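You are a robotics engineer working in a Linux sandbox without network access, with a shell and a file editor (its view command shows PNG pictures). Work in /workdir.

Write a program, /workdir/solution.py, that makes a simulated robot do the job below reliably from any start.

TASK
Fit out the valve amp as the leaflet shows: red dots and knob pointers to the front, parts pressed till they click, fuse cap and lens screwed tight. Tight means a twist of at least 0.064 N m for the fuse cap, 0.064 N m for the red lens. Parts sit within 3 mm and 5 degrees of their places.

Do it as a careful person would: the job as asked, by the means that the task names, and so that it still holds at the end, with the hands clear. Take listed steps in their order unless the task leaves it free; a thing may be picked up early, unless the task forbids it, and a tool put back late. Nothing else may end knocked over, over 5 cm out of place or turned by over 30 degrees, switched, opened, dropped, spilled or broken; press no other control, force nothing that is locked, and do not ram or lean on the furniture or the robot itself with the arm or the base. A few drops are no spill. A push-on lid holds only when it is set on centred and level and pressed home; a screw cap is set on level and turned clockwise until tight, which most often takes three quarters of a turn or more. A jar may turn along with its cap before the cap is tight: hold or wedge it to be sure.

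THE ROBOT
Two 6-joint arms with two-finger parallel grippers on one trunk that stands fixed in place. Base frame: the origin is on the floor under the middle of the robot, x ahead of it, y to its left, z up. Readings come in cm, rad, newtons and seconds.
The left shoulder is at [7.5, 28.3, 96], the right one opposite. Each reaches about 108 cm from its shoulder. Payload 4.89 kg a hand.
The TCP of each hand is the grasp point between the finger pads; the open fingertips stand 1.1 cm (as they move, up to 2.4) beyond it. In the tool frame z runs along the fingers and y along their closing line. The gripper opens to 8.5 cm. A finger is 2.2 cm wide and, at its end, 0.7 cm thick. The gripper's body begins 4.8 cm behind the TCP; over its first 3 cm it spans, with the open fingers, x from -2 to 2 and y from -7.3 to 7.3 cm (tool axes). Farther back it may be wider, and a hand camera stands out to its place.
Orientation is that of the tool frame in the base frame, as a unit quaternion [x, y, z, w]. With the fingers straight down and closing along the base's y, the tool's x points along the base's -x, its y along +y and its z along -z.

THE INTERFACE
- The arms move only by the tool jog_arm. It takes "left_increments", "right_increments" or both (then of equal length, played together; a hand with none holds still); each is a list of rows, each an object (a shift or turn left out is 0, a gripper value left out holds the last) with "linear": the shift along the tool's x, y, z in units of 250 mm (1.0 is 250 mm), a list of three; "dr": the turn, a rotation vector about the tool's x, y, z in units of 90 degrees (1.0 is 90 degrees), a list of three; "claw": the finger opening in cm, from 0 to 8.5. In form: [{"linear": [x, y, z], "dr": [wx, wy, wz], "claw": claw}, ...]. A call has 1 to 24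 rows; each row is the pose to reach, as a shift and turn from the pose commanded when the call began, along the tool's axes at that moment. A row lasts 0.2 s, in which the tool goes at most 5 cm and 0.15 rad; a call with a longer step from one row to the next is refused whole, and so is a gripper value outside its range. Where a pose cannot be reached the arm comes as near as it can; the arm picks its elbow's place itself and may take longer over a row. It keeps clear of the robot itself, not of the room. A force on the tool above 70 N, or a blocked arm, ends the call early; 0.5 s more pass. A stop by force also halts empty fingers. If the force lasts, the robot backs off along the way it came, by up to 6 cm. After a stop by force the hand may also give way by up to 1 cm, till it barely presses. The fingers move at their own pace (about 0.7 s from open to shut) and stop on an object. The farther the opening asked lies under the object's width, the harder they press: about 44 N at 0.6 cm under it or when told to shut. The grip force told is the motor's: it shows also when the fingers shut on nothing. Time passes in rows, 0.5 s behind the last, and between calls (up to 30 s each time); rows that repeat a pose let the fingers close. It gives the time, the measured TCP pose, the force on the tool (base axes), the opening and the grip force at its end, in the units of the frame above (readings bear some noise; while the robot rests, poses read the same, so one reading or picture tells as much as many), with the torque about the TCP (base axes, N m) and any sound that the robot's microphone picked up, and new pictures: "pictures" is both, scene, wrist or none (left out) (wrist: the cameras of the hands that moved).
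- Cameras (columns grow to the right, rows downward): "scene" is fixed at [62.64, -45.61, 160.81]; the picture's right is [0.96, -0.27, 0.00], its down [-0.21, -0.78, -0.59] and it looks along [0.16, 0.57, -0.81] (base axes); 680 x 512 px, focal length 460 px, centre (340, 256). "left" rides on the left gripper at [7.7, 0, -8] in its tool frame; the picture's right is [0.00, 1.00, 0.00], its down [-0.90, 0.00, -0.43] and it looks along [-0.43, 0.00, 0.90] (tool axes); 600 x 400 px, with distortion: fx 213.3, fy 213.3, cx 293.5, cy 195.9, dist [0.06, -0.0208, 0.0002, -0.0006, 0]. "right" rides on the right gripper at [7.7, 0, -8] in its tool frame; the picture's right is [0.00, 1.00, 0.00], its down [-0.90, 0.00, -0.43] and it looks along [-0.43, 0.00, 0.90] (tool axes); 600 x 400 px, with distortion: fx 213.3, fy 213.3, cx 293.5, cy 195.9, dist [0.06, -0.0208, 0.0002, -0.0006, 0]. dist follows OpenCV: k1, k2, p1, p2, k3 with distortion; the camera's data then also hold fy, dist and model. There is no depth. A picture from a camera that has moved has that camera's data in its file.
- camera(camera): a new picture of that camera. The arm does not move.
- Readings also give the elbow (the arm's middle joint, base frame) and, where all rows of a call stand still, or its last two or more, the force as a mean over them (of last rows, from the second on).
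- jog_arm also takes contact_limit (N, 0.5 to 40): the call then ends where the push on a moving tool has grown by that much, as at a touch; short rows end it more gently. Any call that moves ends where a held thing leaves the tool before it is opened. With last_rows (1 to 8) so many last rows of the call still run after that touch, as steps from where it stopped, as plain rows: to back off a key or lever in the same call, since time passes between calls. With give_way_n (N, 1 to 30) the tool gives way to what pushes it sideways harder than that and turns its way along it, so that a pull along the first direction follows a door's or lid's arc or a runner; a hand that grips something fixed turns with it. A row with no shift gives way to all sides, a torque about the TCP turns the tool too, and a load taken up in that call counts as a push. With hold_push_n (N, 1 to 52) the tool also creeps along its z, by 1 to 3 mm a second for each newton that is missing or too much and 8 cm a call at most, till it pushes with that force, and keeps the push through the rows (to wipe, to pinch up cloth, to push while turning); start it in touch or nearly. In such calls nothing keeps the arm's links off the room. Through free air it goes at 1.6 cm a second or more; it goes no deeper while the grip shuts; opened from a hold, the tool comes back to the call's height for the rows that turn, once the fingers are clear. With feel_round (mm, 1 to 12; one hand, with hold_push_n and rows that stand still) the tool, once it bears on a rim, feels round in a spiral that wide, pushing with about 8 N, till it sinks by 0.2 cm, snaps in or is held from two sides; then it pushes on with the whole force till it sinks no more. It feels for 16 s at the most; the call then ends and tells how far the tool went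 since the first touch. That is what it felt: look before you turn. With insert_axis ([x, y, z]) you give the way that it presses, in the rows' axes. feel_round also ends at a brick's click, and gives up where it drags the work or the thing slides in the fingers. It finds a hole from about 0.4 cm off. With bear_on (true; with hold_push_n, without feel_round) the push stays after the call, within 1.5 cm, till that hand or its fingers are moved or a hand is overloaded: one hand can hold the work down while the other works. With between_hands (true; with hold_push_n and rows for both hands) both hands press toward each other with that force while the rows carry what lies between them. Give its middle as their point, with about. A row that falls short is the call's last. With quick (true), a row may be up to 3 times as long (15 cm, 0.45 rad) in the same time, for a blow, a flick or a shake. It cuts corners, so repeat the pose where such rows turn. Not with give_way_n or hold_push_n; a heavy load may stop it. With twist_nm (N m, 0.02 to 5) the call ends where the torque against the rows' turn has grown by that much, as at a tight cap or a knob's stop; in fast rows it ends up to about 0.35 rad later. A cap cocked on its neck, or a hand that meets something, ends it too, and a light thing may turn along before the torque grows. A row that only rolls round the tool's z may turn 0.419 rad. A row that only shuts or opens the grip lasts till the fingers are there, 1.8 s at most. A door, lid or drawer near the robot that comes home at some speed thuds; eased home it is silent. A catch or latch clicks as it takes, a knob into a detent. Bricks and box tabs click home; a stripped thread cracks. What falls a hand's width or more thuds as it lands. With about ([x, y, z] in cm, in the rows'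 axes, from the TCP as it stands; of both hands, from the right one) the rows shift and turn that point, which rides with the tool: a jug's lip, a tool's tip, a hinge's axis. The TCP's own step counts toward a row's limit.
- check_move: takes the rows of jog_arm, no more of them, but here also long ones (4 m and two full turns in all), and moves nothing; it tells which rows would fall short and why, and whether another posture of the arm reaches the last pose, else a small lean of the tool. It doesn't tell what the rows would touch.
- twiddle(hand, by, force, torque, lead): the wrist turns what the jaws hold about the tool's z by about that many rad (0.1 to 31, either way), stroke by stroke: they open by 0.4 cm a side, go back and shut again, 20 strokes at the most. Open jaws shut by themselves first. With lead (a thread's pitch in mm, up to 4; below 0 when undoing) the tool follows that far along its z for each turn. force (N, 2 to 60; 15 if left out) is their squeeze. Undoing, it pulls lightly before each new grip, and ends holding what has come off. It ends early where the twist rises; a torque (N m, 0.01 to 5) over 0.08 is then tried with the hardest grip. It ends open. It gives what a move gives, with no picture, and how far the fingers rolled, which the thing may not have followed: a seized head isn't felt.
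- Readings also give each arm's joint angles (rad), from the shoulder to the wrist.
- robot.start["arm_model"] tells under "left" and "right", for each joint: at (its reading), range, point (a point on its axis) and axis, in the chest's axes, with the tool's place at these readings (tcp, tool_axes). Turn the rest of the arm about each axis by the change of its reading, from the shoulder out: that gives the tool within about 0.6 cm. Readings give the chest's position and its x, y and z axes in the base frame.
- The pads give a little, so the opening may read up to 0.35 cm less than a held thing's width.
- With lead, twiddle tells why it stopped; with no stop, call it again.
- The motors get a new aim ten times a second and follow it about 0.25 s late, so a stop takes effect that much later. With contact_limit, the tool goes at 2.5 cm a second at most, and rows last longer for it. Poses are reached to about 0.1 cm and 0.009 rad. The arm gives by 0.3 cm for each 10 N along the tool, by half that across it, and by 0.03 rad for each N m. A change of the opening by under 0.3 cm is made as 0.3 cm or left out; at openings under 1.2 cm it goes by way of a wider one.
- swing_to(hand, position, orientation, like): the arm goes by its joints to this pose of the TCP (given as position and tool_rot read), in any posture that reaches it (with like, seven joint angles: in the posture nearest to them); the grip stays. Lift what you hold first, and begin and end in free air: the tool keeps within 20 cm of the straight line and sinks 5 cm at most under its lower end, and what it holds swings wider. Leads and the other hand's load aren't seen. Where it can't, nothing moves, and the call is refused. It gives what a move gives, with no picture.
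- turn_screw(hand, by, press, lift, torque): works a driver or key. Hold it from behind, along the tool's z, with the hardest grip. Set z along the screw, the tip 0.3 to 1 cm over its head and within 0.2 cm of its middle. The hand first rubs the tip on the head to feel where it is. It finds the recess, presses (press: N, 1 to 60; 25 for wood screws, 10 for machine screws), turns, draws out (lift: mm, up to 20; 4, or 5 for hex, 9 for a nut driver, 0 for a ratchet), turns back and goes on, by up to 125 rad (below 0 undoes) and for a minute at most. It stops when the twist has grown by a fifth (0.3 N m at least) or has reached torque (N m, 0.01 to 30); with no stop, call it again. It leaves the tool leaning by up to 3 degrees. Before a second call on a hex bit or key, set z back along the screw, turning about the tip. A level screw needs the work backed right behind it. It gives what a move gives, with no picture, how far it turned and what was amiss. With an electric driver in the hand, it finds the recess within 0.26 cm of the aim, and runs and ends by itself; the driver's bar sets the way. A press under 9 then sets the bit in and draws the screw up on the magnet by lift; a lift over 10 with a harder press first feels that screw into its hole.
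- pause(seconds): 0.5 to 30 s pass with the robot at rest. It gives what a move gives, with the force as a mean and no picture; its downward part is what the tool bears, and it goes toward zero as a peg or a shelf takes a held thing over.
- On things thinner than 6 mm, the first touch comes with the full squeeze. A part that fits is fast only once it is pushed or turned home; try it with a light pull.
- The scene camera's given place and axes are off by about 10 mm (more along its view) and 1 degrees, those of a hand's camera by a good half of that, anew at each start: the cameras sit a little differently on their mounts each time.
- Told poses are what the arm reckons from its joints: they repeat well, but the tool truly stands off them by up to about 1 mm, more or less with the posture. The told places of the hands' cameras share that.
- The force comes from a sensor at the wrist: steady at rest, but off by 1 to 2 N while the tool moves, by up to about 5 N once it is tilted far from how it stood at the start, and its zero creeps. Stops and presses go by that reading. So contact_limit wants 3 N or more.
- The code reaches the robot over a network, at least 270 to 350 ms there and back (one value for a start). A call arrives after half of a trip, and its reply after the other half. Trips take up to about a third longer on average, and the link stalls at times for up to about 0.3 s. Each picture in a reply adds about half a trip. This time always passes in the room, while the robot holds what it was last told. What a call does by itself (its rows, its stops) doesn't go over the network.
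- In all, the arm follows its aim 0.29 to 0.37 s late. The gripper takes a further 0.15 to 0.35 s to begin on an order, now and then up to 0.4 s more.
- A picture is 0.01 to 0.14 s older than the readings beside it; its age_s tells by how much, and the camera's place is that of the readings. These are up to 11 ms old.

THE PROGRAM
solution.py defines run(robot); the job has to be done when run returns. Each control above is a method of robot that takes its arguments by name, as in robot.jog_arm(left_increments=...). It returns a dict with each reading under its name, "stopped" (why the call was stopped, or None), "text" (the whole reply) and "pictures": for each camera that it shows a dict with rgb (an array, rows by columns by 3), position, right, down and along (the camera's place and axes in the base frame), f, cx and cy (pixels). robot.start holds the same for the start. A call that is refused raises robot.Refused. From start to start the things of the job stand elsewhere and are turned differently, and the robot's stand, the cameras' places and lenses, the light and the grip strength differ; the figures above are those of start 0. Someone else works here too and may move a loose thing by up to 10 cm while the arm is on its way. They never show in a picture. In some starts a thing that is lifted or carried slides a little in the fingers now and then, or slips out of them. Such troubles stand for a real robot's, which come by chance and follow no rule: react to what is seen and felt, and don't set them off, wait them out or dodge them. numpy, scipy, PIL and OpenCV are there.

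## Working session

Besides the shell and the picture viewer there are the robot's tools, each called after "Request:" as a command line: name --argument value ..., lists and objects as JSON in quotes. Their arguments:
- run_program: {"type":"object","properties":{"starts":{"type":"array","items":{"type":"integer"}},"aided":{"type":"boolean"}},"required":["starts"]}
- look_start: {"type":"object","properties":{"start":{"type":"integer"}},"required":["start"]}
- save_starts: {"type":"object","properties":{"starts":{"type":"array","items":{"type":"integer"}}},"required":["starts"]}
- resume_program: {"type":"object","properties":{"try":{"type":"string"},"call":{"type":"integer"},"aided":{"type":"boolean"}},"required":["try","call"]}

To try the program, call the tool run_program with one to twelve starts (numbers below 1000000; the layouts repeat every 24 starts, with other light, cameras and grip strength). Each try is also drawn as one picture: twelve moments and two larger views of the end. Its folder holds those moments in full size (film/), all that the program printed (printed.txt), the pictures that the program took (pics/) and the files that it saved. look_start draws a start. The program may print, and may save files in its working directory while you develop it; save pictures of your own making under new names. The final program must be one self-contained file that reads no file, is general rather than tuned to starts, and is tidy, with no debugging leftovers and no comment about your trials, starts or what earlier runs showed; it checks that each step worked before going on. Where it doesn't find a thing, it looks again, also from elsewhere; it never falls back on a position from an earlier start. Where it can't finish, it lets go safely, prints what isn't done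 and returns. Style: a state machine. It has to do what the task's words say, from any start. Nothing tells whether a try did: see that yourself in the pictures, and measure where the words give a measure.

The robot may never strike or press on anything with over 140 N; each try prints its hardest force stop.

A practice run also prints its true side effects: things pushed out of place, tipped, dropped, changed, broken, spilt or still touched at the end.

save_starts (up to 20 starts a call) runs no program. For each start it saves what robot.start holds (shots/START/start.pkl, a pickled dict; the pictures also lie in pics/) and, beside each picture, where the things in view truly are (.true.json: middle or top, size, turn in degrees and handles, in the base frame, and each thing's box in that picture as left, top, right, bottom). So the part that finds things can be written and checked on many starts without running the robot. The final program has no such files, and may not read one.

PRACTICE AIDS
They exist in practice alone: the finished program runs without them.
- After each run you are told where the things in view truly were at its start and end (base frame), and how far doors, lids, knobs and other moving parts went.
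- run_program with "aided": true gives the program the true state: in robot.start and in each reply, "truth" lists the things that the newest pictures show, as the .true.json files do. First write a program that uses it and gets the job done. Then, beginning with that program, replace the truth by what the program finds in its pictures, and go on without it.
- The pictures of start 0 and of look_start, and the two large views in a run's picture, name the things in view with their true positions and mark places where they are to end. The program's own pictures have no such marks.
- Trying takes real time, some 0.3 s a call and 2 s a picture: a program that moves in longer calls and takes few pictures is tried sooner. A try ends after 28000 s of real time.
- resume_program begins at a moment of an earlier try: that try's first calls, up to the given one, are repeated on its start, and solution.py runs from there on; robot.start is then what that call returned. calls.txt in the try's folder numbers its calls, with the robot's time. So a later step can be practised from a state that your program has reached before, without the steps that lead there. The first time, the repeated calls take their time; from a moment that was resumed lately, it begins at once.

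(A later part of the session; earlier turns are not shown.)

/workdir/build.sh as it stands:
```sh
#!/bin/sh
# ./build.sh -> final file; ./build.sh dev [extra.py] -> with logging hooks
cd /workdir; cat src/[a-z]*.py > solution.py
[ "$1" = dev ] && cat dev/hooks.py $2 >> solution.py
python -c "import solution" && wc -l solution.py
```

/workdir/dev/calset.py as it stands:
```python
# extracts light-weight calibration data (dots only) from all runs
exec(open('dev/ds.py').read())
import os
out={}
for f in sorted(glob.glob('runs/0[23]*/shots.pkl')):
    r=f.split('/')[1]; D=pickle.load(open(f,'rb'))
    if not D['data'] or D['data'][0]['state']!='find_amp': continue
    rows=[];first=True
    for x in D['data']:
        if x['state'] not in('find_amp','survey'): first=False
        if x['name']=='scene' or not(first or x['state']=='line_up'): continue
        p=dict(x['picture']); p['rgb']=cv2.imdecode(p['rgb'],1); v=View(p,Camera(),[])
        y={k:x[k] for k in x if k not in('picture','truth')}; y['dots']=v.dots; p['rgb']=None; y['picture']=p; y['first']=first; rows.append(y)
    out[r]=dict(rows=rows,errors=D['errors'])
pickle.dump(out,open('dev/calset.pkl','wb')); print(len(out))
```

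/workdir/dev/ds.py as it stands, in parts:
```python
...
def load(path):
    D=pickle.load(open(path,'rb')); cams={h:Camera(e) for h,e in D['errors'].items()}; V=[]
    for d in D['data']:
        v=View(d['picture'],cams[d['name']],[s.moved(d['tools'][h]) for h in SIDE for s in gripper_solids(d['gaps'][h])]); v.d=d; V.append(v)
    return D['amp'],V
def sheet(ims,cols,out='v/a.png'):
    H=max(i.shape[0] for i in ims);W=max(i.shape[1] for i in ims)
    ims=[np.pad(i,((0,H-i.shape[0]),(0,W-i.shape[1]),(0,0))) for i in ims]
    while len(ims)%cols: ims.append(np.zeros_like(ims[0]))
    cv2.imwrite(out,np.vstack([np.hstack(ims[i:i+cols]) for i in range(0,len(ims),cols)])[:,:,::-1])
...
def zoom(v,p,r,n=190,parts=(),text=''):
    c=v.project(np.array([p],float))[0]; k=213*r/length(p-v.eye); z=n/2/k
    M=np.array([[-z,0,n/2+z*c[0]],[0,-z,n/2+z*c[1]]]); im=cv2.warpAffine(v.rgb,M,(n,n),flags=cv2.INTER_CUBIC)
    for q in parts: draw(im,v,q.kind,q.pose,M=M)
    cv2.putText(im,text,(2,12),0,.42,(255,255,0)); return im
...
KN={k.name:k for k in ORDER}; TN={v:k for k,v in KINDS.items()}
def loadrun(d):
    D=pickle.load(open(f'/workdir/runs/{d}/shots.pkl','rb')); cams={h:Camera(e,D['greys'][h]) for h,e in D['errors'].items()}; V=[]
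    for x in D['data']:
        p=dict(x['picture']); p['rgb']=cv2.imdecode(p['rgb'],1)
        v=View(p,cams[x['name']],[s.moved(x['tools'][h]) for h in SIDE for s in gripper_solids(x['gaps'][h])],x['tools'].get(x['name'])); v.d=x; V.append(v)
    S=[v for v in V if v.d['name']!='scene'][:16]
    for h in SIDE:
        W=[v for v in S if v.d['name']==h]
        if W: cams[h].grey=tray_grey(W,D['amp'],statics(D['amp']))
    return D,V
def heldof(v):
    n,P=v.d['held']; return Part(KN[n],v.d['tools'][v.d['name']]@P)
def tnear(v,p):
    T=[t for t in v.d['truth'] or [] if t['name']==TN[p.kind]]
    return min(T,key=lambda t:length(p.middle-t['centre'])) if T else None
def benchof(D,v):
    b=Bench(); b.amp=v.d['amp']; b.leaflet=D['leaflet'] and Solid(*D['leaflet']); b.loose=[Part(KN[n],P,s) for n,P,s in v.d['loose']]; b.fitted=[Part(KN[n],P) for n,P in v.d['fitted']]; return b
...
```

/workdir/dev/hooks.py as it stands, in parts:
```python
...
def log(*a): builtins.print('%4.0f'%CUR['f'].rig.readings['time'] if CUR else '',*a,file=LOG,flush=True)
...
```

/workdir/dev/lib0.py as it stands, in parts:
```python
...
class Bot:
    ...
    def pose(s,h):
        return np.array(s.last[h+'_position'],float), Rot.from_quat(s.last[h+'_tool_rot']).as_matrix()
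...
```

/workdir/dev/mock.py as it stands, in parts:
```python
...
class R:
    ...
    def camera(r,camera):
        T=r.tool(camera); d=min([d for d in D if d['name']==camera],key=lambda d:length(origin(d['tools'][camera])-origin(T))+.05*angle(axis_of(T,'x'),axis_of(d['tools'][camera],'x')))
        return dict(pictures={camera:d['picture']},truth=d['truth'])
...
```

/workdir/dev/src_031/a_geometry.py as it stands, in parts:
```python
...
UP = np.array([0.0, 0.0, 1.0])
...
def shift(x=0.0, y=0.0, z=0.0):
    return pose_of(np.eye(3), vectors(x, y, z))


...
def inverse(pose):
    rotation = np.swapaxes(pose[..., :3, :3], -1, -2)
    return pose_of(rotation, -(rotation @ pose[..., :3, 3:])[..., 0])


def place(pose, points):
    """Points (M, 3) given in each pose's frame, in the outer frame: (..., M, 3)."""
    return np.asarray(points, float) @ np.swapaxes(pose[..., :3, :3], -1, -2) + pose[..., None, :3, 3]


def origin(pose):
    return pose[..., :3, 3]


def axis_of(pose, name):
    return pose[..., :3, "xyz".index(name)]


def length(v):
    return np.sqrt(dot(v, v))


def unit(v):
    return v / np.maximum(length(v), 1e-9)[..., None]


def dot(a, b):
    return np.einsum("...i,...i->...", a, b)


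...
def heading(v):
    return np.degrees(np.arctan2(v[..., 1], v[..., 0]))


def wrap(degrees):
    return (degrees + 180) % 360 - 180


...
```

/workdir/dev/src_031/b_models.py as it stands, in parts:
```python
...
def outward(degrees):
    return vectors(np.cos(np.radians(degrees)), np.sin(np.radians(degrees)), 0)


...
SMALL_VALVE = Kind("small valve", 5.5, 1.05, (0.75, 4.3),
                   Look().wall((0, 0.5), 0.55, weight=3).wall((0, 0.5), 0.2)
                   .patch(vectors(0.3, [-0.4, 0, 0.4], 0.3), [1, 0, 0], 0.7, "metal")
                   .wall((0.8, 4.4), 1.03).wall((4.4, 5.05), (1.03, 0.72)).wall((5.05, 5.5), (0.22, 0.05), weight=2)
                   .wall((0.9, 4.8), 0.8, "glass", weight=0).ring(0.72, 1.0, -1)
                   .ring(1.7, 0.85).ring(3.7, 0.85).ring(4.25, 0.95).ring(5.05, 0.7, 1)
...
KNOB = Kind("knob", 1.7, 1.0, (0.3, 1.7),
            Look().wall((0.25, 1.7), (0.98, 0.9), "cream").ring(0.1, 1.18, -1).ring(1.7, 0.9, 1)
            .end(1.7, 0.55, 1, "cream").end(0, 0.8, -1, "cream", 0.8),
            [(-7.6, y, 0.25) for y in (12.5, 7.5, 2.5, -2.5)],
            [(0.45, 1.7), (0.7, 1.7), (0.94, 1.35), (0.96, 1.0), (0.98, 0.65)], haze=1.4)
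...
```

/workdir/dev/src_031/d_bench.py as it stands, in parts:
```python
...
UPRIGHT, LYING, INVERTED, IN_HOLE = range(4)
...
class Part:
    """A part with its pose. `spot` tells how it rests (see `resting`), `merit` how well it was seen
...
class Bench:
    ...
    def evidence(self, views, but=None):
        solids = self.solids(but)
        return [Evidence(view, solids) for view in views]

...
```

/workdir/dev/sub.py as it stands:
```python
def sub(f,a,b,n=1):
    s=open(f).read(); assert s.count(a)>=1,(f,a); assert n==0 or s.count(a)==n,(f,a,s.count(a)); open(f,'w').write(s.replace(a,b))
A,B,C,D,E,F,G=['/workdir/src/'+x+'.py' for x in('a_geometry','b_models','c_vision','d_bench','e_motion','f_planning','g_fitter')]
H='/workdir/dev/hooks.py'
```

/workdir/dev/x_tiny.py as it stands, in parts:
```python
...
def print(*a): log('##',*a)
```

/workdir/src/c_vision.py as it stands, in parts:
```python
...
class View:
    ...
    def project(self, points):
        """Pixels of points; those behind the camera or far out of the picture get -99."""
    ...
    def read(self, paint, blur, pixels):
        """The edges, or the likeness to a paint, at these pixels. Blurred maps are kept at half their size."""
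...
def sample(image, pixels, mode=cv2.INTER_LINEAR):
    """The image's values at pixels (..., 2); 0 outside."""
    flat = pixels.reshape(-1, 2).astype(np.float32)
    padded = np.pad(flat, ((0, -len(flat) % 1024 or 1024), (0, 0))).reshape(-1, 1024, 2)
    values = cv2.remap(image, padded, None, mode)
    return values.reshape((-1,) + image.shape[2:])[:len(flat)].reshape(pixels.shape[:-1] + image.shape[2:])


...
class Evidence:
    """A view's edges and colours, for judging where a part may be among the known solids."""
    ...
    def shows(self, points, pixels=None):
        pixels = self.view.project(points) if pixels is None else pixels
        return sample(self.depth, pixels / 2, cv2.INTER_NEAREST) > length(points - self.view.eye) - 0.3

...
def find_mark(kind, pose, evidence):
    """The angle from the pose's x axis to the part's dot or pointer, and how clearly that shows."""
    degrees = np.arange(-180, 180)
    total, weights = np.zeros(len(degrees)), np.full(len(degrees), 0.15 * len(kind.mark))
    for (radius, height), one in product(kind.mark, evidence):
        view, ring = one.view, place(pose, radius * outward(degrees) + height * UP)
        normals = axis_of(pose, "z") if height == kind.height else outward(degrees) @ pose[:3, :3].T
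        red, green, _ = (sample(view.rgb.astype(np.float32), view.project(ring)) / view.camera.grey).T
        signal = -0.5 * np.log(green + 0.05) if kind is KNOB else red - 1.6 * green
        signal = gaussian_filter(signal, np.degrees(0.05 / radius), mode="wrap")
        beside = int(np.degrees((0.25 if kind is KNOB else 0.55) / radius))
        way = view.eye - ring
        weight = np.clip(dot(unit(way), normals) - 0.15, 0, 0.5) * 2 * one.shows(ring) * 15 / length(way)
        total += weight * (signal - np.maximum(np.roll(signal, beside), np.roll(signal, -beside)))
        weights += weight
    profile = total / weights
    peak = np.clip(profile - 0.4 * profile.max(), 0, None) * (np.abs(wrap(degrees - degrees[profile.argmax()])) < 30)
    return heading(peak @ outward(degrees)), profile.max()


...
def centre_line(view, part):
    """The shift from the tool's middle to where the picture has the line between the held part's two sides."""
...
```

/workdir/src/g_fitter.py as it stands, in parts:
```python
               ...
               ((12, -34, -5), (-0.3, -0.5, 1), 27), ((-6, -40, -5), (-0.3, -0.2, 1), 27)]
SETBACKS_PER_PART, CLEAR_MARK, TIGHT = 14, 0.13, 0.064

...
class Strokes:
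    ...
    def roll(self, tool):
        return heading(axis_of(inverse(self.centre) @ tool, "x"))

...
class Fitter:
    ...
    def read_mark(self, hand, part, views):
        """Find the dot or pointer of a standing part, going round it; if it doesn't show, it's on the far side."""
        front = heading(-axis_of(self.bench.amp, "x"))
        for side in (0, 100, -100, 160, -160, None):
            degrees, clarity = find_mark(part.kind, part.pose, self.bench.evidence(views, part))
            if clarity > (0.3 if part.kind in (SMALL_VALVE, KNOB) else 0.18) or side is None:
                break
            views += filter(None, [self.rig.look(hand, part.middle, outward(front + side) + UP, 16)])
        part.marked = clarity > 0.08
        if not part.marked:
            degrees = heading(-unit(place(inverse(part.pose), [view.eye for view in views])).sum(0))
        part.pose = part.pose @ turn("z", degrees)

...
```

```bash
cd /workdir && export OMP_NUM_THREADS=1; sed -i "s/cams={h:Camera(e,D\['greys'\]\[h\])/cams={h:Camera(np.r_[e,np.zeros(9-len(e))],D['greys'][h])/; s/cams={h:Camera(e) for/cams={h:Camera(np.r_[e,np.zeros(9-len(e))]) for/" dev/ds.py; cat > dev/t2.py <<'E'
exec(open('dev/ds.py').read())
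ims=[]
for r,t in (('031_start145',932),('030_start160',890)):
    D,V=loadrun(r)
    W=[v for v in V if t-45<v.d['time']<t+1][-6:]
    for v in W:
        if v.d['held']:
            p=heldof(v); print(r,v.d['state'],np.array(find_mark(p.kind,p.pose,[Evidence(v,[])])))
        else:
            p=Part(KN[W[-3].d['part'][0]],W[-3].d['part'][1]); print(r,v.d['state'],np.array(find_mark(p.kind,p.pose,[Evidence(v,[])])))
        ims.append(zoom(v,p.middle,3.5,230,text=v.d['state']))
sheet(ims,6)
E
python dev/t2.py; grep -h -B1 -A0 "held mark" runs/03*/log.txt | grep -c . ; for r in runs/029* runs/03*; do [ -f $r/log.txt ] && awk '/exam/{k=$5" "$6} /held mark/&&k~/small/{print}' $r/log.txt; done | sed 's/.*\[ *//; s/\].*//' | awk '{print $2}' | sort -n | awk '{a[NR]=$1} END{print NR,a[1],a[2],a[3],a[5],a[10],a[int(NR/2)]}'
```

```text
031_start145 inspect [0.49 0.32]
031_start145 inspect [139.93   0.12]
031_start145 pick [0.62 0.24]
031_start145 lift [-0.21  0.25]
031_start145 line_up [-8.84  0.09]
030_start160 inspect [0.25 0.29]
030_start160 inspect [74.85  0.24]
030_start160 pick [-4.86  0.18]
030_start160 lift [-12.68   0.26]
030_start160 line_up [-8.29  0.13]
990
160 0.31 0.32 0.34 0.46 0.49 0.77
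```

View /workdir/v/a.png

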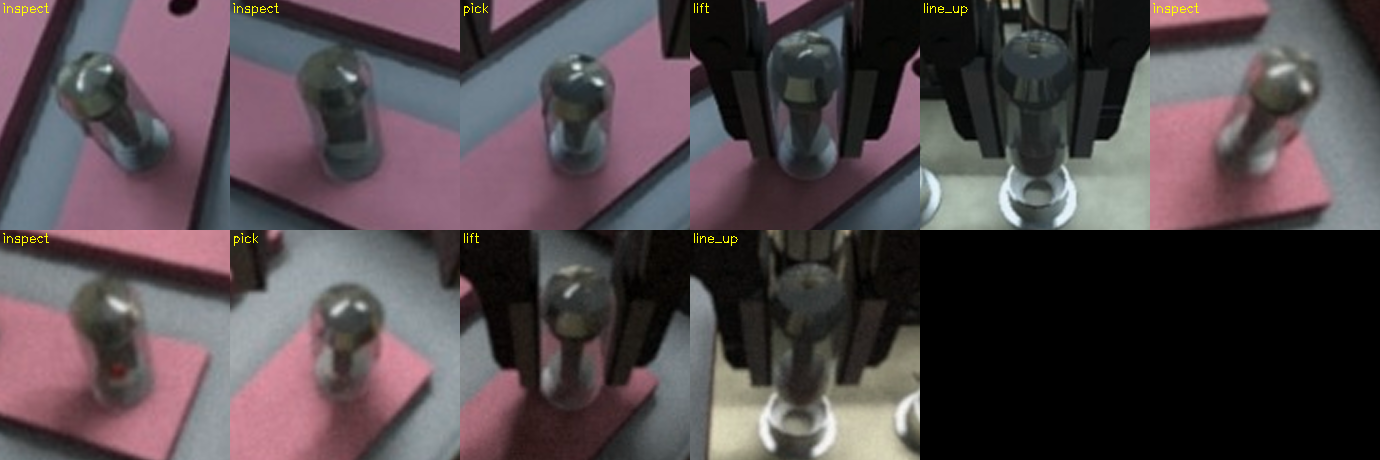

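```bash
cd /workdir && export OMP_NUM_THREADS=1; cat dev/marks2.py | head -30; cat > dev/dotset.py <<'E'
# rings of colour round marked parts, at rest and held, with weights -> dev/dotset.pkl
exec(open('dev/ds.py').read())
out=[]; degrees=np.arange(-180,180)
def rings(kind,pose,ev):
    R=[]
    for one in ev:
        row=[]
        for radius,height in kind.mark:
            view,ring=one.view,place(pose,radius*outward(degrees)+height*UP)
            normals=axis_of(pose,'z') if height==kind.height else outward(degrees)@pose[:3,:3].T
            way=view.eye-ring
            row.append(np.c_[sample(view.rgb.astype(np.float32),view.project(ring))/view.camera.grey,np.clip(dot(unit(way),normals)-.15,0,.5)*2*one.shows(ring)*15/length(way)])
        R.append(row)
    return np.array(R,np.float32)
F=sorted(glob.glob('runs/02[0-9]*/shots.pkl')+glob.glob('runs/03*/shots.pkl'))
for f in F[int(sys.argv[1])::3]:
    r=f.split('/')[1]
    try: D,V=loadrun(r)
    except Exception as e: print(r,e); continue
    for i,v in enumerate(V):
        if v.d['state']=='pick' and v.d['part']:
            p=Part(KN[v.d['part'][0]],*v.d['part'][1:])
            if not p.kind.mark or p.stance not in(UPRIGHT,IN_HOLE): continue
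            W=[]; j=i-1
            while V[j].d['state']=='inspect' and len(W)<8: W.insert(0,V[j]); j-=1
            if not W: continue
            b=benchof(D,v); b.loose=[q for q in b.loose if length(q.middle-p.middle)>.3]; t=tnear(W[-1],p); mode='rest'; ev=b.evidence(W)
        elif v.d['state'] in('line_up','press_home') and v.d['held']:
            p=heldof(v); q=inverse(v.d['amp'])@p.pose
            if not p.kind.mark or min(length(origin(q)[:2]-s[:2]) for s in p.kind.seats)>1 or q[2,2]<.9: continue
            t=tnear(v,p); mode='held'; ev=[Evidence(v,[])]; p.pose=shift(*.7*centre_line(v,p))@p.pose
        else: continue
        true=wrap(t['yaw']-90-heading(axis_of(p.pose,'x'))) if t and length(p.middle-t['centre'])<.45 else None
        out.append(dict(run=r,time=v.d['time'],kind=p.kind.name,mode=mode,true=true,aided=bool(t),R=rings(p.kind,p.pose,ev)))
        v.__dict__.pop('edges',0)
pickle.dump(out,open(f'dev/dotset{sys.argv[1]}.pkl','wb')); print(len(out))
E
for i in 0 1 2; do python dev/dotset.py $i & done; wait
```

```text
exec(open('dev/ds.py').read())
import os
from multiprocessing import Pool
def job(d):
    D,V=loadrun(d); out=[]; n=0
    for v in V:
        x=v.d
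        if x['state']=='lift' and x['held']: n+=1; g=x['held'][1]
        if not x['held'] or x['state'] not in('line_up','press_home'): continue
        p=heldof(v); t=tnear(v,p)
        if not p.kind.mark or not t or t['tilt']>6 or length(p.middle-t['centre'])>.4 or min(length(place(x['amp'],p.kind.seats)[:,:2]-p.middle[:2]))>.6: continue
        c=centre_line(v,p); E=[Evidence(v,[])]; h=heading(axis_of(p.pose,'x')); hg=heading(axis_of(v.tool@g,'x'))
        a0,cl=find_mark(p.kind,p.pose,E); a1,_=find_mark(p.kind,shift(*c)@p.pose,E); a2,_=find_mark(p.kind,shift(*.05*axis_of(v.tool,'y'))@p.pose,E)
        out.append(dict(run=d,hand=x['name'],n=n,kind=p.kind.name,state=x['state'],raw=wrap(h+a0-hg),cen=wrap(h+a1-hg),slope=(a2-a0)/.05,c=c@axis_of(v.tool,'y'),true=wrap(t['yaw']-90-hg),cl=cl,turn=wrap(hg-heading(axis_of(v.tool,'x'))),lean=angle(axis_of(v.tool,'z'),-UP),time=x['time'],crop=zoom(v,place(p.pose,[[0,0,p.kind.mark[1][1]]])[0],2.4,200)))
    return out
with Pool(2) as p: R=sum(p.map(job,[d[5:] for d in sorted(glob.glob('runs/02[0-8]_start*')) if os.path.exists(d+'/shots.pkl')]),[])
pickle.dump(R,open('dev/marks2.pkl','wb')); print(len(R))
629
663
707
```

```bash
cd /workdir && export OMP_NUM_THREADS=1; cat > dev/doteval.py <<'E'
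exec(open('dev/ds.py').read())
X=sum([pickle.load(open(f'dev/dotset{i}.pkl','rb')) for i in range(3)],[]); degrees=np.arange(-180,180)
def prof(x,sig,views=None):
    kind=KN[x['kind']]; total=0; weights=.15*len(kind.mark)
    for row in x['R'][:views]:
        for (radius,_),r in zip(kind.mark,row):
            s=gaussian_filter(sig(*r.T[:3]),np.degrees(.05/radius),mode='wrap'); b=int(np.degrees((.25 if kind is KNOB else .55)/radius))
            total=total+r[:,3]*(s-np.maximum(np.roll(s,b),np.roll(s,-b))); weights=weights+r[:,3]
    return total/weights
def peak(p):
    k=np.clip(p-.4*p.max(),0,None)*(abs(wrap(degrees-degrees[p.argmax()]))<30); return heading(k@outward(degrees)),p.max()
SIG={'old':lambda r,g,b:r-1.6*g,'clip.2':lambda r,g,b:np.maximum(r-1.6*g,-.2),'clip.1':lambda r,g,b:np.maximum(r-1.6*g,-.1),
 'ratio':lambda r,g,b:(r-1.6*g)/(g+.5),'rb':lambda r,g,b:np.maximum(r-.8*g-.8*b,-.15),'rb1.8':lambda r,g,b:np.maximum(r-.9*g-.9*b,-.2),'g1.9':lambda r,g,b:np.maximum(r-1.9*g,-.25)}
if __name__=='__main__':
  for kind in ('small valve','power valve','rectifier','capacitor'):
    for mode in('rest','held'):
        Y=[x for x in X if x['kind']==kind and x['mode']==mode and (x['true'] is not None or not x['aided'])]; print(kind,mode,len(Y))
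        for n,s in SIG.items():
            E=[];T=[];Fa=[]
            for x in Y:
                p=prof(x,s); a,c=peak(p); t=x['true'] if x['true'] is not None else a
                if x['true'] is not None: E.append(wrap(a-t))
                T.append(p[abs(wrap(degrees-t))<8].max()); Fa.append(p[abs(wrap(degrees-t))>30].max())
            E=np.array(E); ok=abs(E)<15
            print('   %-7s'%n,'wrong',(~ok).sum(),'err %.2f±%.2f max %.1f'%(E[ok].mean(),E[ok].std(),abs(E[ok]).max()),'true',np.sort(T)[[0,1,2,3,6]],np.median(T).round(2),'false',np.sort(Fa)[[-1,-2,-3,-8]])
E
python dev/doteval.py
```

```text
small valve rest 186
   old     wrong 0 err -1.28±1.98 max 7.3 true [0.2  0.21 0.22 0.22 0.24] 0.44 false [0.4  0.35 0.33 0.31]
   clip.2  wrong 0 err -1.17±1.95 max 7.3 true [0.09 0.2  0.21 0.22 0.23] 0.43 false [0.11 0.11 0.1  0.1 ]
   clip.1  wrong 0 err -0.91±1.93 max 7.3 true [0.03 0.17 0.2  0.21 0.22] 0.37 false [0.06 0.05 0.05 0.04]
   ratio   wrong 0 err -1.17±1.93 max 7.2 true [0.16 0.24 0.24 0.27 0.3 ] 0.51 false [0.19 0.17 0.17 0.15]
   rb      wrong 0 err -1.14±1.90 max 7.1 true [0.03 0.22 0.22 0.23 0.24] 0.41 false [0.07 0.07 0.06 0.05]
   rb1.8   wrong 0 err -1.14±1.86 max 7.1 true [0.   0.19 0.23 0.25 0.25] 0.4 false [0.08 0.06 0.05 0.03]
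   g1.9    wrong 0 err -1.10±1.88 max 7.2 true [0.01 0.19 0.25 0.26 0.27] 0.42 false [0.09 0.07 0.04 0.03]
small valve held 323
   old     wrong 0 err -0.39±1.24 max 3.4 true [0.09 0.12 0.34 0.36 0.44] 0.75 false [0.02 0.02 0.02 0.01]
   clip.2  wrong 0 err -0.32±1.20 max 3.3 true [0.03 0.09 0.34 0.34 0.41] 0.7 false [0.01 0.01 0.01 0.  ]
   clip.1  wrong 0 err -0.23±1.17 max 3.2 true [0.   0.01 0.3  0.32 0.36] 0.62 false [0. 0. 0. 0.]
   ratio   wrong 0 err -0.34±1.20 max 3.2 true [0.07 0.1  0.44 0.49 0.56] 0.96 false [0.02 0.01 0.01 0.01]
   rb      wrong 0 err -0.34±1.20 max 3.2 true [0.01 0.07 0.33 0.34 0.4 ] 0.68 false [0.01 0.01 0.01 0.  ]
   rb1.8   wrong 0 err -0.39±1.19 max 3.1 true [0.   0.07 0.34 0.36 0.41] 0.68 false [0.01 0.01 0.01 0.  ]
   g1.9    wrong 0 err -0.35±1.18 max 3.1 true [0.   0.08 0.35 0.35 0.39] 0.68 false [0.01 0.   0.   0.  ]
power valve rest 128
   old     wrong 0 err 0.18±1.20 max 3.0 true [0.05 0.07 0.08 0.09 0.09] 0.16 false [0.06 0.06 0.05 0.04]
   clip.2  wrong 0 err 0.18±1.20 max 3.0 true [0.05 0.07 0.08 0.09 0.09] 0.16 false [0.06 0.06 0.05 0.04]
   clip.1  wrong 0 err 0.18±1.21 max 3.0 true [0.05 0.07 0.08 0.09 0.09] 0.16 false [0.06 0.06 0.05 0.04]
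   ratio   wrong 0 err -0.02±1.34 max 4.0 true [0.07 0.08 0.09 0.11 0.12] 0.22 false [0.08 0.07 0.07 0.06]
   rb      wrong 0 err 0.04±1.22 max 3.2 true [0.05 0.06 0.07 0.08 0.1 ] 0.16 false [0.05 0.05 0.05 0.04]
   rb1.8   wrong 0 err -0.12±1.33 max 3.8 true [0.04 0.05 0.06 0.07 0.09] 0.15 false [0.05 0.05 0.05 0.04]
   g1.9    wrong 0 err -0.02±1.35 max 4.0 true [0.04 0.05 0.07 0.07 0.08] 0.15 false [0.07 0.06 0.06 0.05]
power valve held 213
   old     wrong 0 err -0.31±0.72 max 2.0 true [0.03 0.12 0.13 0.15 0.19] 0.39 false [0.05 0.02 0.02 0.  ]
   clip.2  wrong 0 err -0.29±0.74 max 2.2 true [0.03 0.12 0.13 0.15 0.19] 0.38 false [0.05 0.02 0.   0.  ]
   clip.1  wrong 0 err -0.22±0.76 max 2.3 true [0.   0.05 0.12 0.15 0.16] 0.32 false [0.02 0.   0.   0.  ]
   ratio   wrong 0 err -0.30±0.73 max 2.1 true [0.03 0.14 0.18 0.21 0.22] 0.42 false [0.07 0.04 0.04 0.02]
   rb      wrong 0 err -0.21±0.73 max 2.1 true [0.02 0.11 0.12 0.14 0.18] 0.37 false [0.04 0.03 0.01 0.  ]
   rb1.8   wrong 0 err -0.38±0.74 max 2.1 true [0.03 0.11 0.11 0.14 0.17] 0.36 false [0.04 0.02 0.01 0.  ]
   g1.9    wrong 0 err -0.51±0.79 max 2.4 true [0.02 0.06 0.13 0.15 0.16] 0.33 false [0.05 0.   0.   0.  ]
rectifier rest 63
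   old     wrong 0 err -0.09±1.35 max 2.6 true [0.07 0.07 0.08 0.08 0.09] 0.12 false [0.05 0.05 0.04 0.04]
   clip.2  wrong 0 err -0.09±1.35 max 2.6 true [0.07 0.07 0.08 0.08 0.09] 0.12 false [0.05 0.05 0.04 0.04]
   clip.1  wrong 0 err -0.09±1.35 max 2.6 true [0.07 0.07 0.08 0.08 0.09] 0.12 false [0.05 0.05 0.04 0.04]
   ratio   wrong 0 err -0.35±1.46 max 2.8 true [0.07 0.08 0.09 0.09 0.11] 0.15 false [0.06 0.06 0.06 0.05]
   rb      wrong 0 err 0.42±1.49 max 3.4 true [0.06 0.06 0.06 0.07 0.08] 0.11 false [0.05 0.04 0.04 0.03]
   rb1.8   wrong 0 err 0.39±1.64 max 3.7 true [0.05 0.06 0.06 0.06 0.07] 0.1 false [0.05 0.04 0.04 0.03]
   g1.9    wrong 0 err -0.32±1.44 max 2.9 true [0.06 0.06 0.07 0.07 0.08] 0.12 false [0.06 0.05 0.05 0.04]
rectifier held 102
   old     wrong 0 err -0.15±1.35 max 3.1 true [0.16 0.17 0.17 0.17 0.22] 0.37 false [0. 0. 0. 0.]
   clip.2  wrong 0 err -0.15±1.35 max 3.1 true [0.16 0.17 0.17 0.17 0.22] 0.37 false [0. 0. 0. 0.]
   clip.1  wrong 0 err -0.14±1.35 max 3.1 true [0.16 0.17 0.17 0.17 0.22] 0.37 false [0. 0. 0. 0.]
   ratio   wrong 0 err -0.29±1.33 max 2.7 true [0.18 0.22 0.23 0.24 0.28] 0.4 false [0. 0. 0. 0.]
   rb      wrong 0 err 0.13±1.37 max 3.9 true [0.14 0.15 0.15 0.15 0.2 ] 0.34 false [0. 0. 0. 0.]
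   rb1.8   wrong 0 err -0.12±1.33 max 3.3 true [0.14 0.15 0.15 0.16 0.21] 0.35 false [0. 0. 0. 0.]
   g1.9    wrong 0 err -0.49±1.31 max 2.8 true [0.17 0.17 0.18 0.19 0.24] 0.39 false [0. 0. 0. 0.]
capacitor rest 121
   old     wrong 0 err 0.43±1.95 max 6.8 true [0.09 0.09 0.1  0.11 0.13] 0.25 false [0.08 0.07 0.06 0.05]
   clip.2  wrong 0 err 0.43±1.95 max 6.8 true [0.09 0.09 0.1  0.11 0.13] 0.25 false [0.08 0.07 0.06 0.05]
   clip.1  wrong 0 err 0.43±1.94 max 6.8 true [0.09 0.09 0.1  0.11 0.13] 0.25 false [0.08 0.07 0.06 0.05]
   ratio   wrong 0 err 0.56±1.99 max 6.8 true [0.14 0.15 0.16 0.17 0.19] 0.37 false [0.1  0.09 0.09 0.07]
   rb      wrong 0 err 0.47±1.91 max 6.6 true [0.07 0.08 0.1  0.11 0.12] 0.25 false [0.08 0.07 0.06 0.05]
   rb1.8   wrong 0 err 0.61±1.93 max 6.5 true [0.07 0.07 0.1  0.11 0.12] 0.24 false [0.08 0.08 0.06 0.05]
   g1.9    wrong 0 err 0.63±2.00 max 6.7 true [0.08 0.08 0.11 0.12 0.12] 0.24 false [0.08 0.07 0.07 0.06]
capacitor held 219
   old     wrong 0 err -0.21±0.96 max 2.3 true [0.12 0.31 0.31 0.32 0.33] 0.59 false [0. 0. 0. 0.]
   clip.2  wrong 0 err -0.21±0.96 max 2.3 true [0.12 0.31 0.31 0.32 0.33] 0.59 false [0. 0. 0. 0.]
   clip.1  wrong 0 err -0.18±0.96 max 2.3 true [0.12 0.29 0.29 0.31 0.32] 0.57 false [0. 0. 0. 0.]
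   ratio   wrong 0 err -0.25±0.97 max 2.5 true [0.18 0.41 0.41 0.42 0.47] 0.76 false [0.01 0.   0.   0.  ]
   rb      wrong 0 err -0.19±0.95 max 2.3 true [0.12 0.3  0.3  0.31 0.32] 0.58 false [0. 0. 0. 0.]
   rb1.8   wrong 0 err -0.25±0.94 max 2.3 true [0.13 0.3  0.3  0.31 0.32] 0.58 false [0. 0. 0. 0.]
   g1.9    wrong 0 err -0.28±0.97 max 2.4 true [0.14 0.3  0.32 0.32 0.35] 0.59 false [0. 0. 0. 0.]
```

```bash
cd /workdir && export OMP_NUM_THREADS=1; cat > dev/t2.py <<'E'
__name__='x'
exec(open('dev/doteval.py').read())
k=lambda r,g,b:-.5*np.log(g+.05)
for kind in ('power valve','rectifier','capacitor','knob'):
    Y=[x for x in X if x['kind']==kind and x['mode']=='held']
    for c in (.12,):
        s=k if kind=='knob' else lambda r,g,b:np.maximum(r-1.6*g,-c)
        P=sorted([(*peak(prof(x,s))[::-1],x['run'],x['time'],x['true']) for x in Y],key=lambda p:p[0])
        print(kind,len(P),'median %.2f'%P[len(P)//2][0]); [print('    %.2f %.1f'%p[:2],*p[2:4],p[4] and round(p[4],1)) for p in P[:7]]
Y=[x for x in X if x['kind']=='knob']
for mode in('rest','held'):
    Fa=[];T=[]
    for x in Y:
        if x['mode']==mode: p=prof(x,k); a,c=peak(p); T.append(c); Fa.append(p[abs(wrap(degrees-a))>20].max())
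    print(mode,np.sort(T)[:8],np.sort(Fa)[-8:])
E
python dev/t2.py
```

```text
power valve 213 median 0.33
    0.01 -12.3 030_start148 224.6 None
    0.06 2.6 030_start148 172.4 None
    0.13 -0.9 030_start160 285.9 None
    0.15 -1.6 030_start160 225.8 None
    0.17 0.2 023_start9 221.2 0.1
    0.17 -1.2 029_start120 269.0 None
    0.17 -0.7 030_start160 216.9 None
rectifier 102 median 0.37
    0.16 0.8 030_start160 366.7 None
    0.17 -1.7 025_start40 330.9 -0.9
    0.17 -1.0 028_start64 418.1 -0.2
    0.17 1.8 030_start160 375.8 None
    0.20 -1.0 023_start9 346.7 -3.0
    0.21 -1.8 025_start28 299.6 0.1
    0.22 -0.9 029_start127 348.3 None
capacitor 221 median 0.58
    0.00 0.0 025_start43 981.8 None
    0.12 -0.8 031_start145 684.3 None
    0.23 -0.7 025_start27 750.9 None
    0.30 0.4 029_start132 780.4 None
    0.31 -0.7 030_start160 842.3 None
    0.31 7.2 030_start160 799.3 None
    0.31 -0.7 029_start127 710.9 None
knob 405 median 0.38
    0.17 -4.7 022_start7 2160.7 -3.2
    0.17 -1.7 023_start10 1303.2 -2.2
    0.18 -0.7 023_start10 1592.8 0.9
    0.18 -2.1 030_start160 1565.7 None
    0.19 -1.4 030_start160 1843.3 None
    0.19 0.6 031_start158 1491.6 None
    0.19 -2.2 023_start10 1289.6 -2.0
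rest [0.15 0.16 0.16 0.17 0.17 0.17 0.17 0.18] [0.01 0.01 0.01 0.01 0.01 0.01 0.01 0.02]
held [0.17 0.17 0.18 0.18 0.19 0.19 0.19 0.2 ] [0.05 0.05 0.05 0.05 0.05 0.05 0.06 0.06]
```

```bash
cd /workdir && python - <<'E'
exec(open('dev/sub.py').read())
sub(C,"if kind is KNOB else red - 1.6 * green","if kind is KNOB else np.maximum(red - 1.6 * green, -0.12)")
sub(G,"14, 0.13, 0.064","14, 0.08, 0.064")
sub(G,"part.marked = clarity > 0.08","part.marked = clarity > CLEAR_MARK")
sub(G,"(0.3 if part.kind in (SMALL_VALVE, KNOB) else 0.18)","(0.3 if part.kind is KNOB else 0.18)")
E
awk 'length>120 {print FILENAME": "FNR": "length": "$0}' src/*.py; ./build.sh dev
```

```text
2438 solution.py
```

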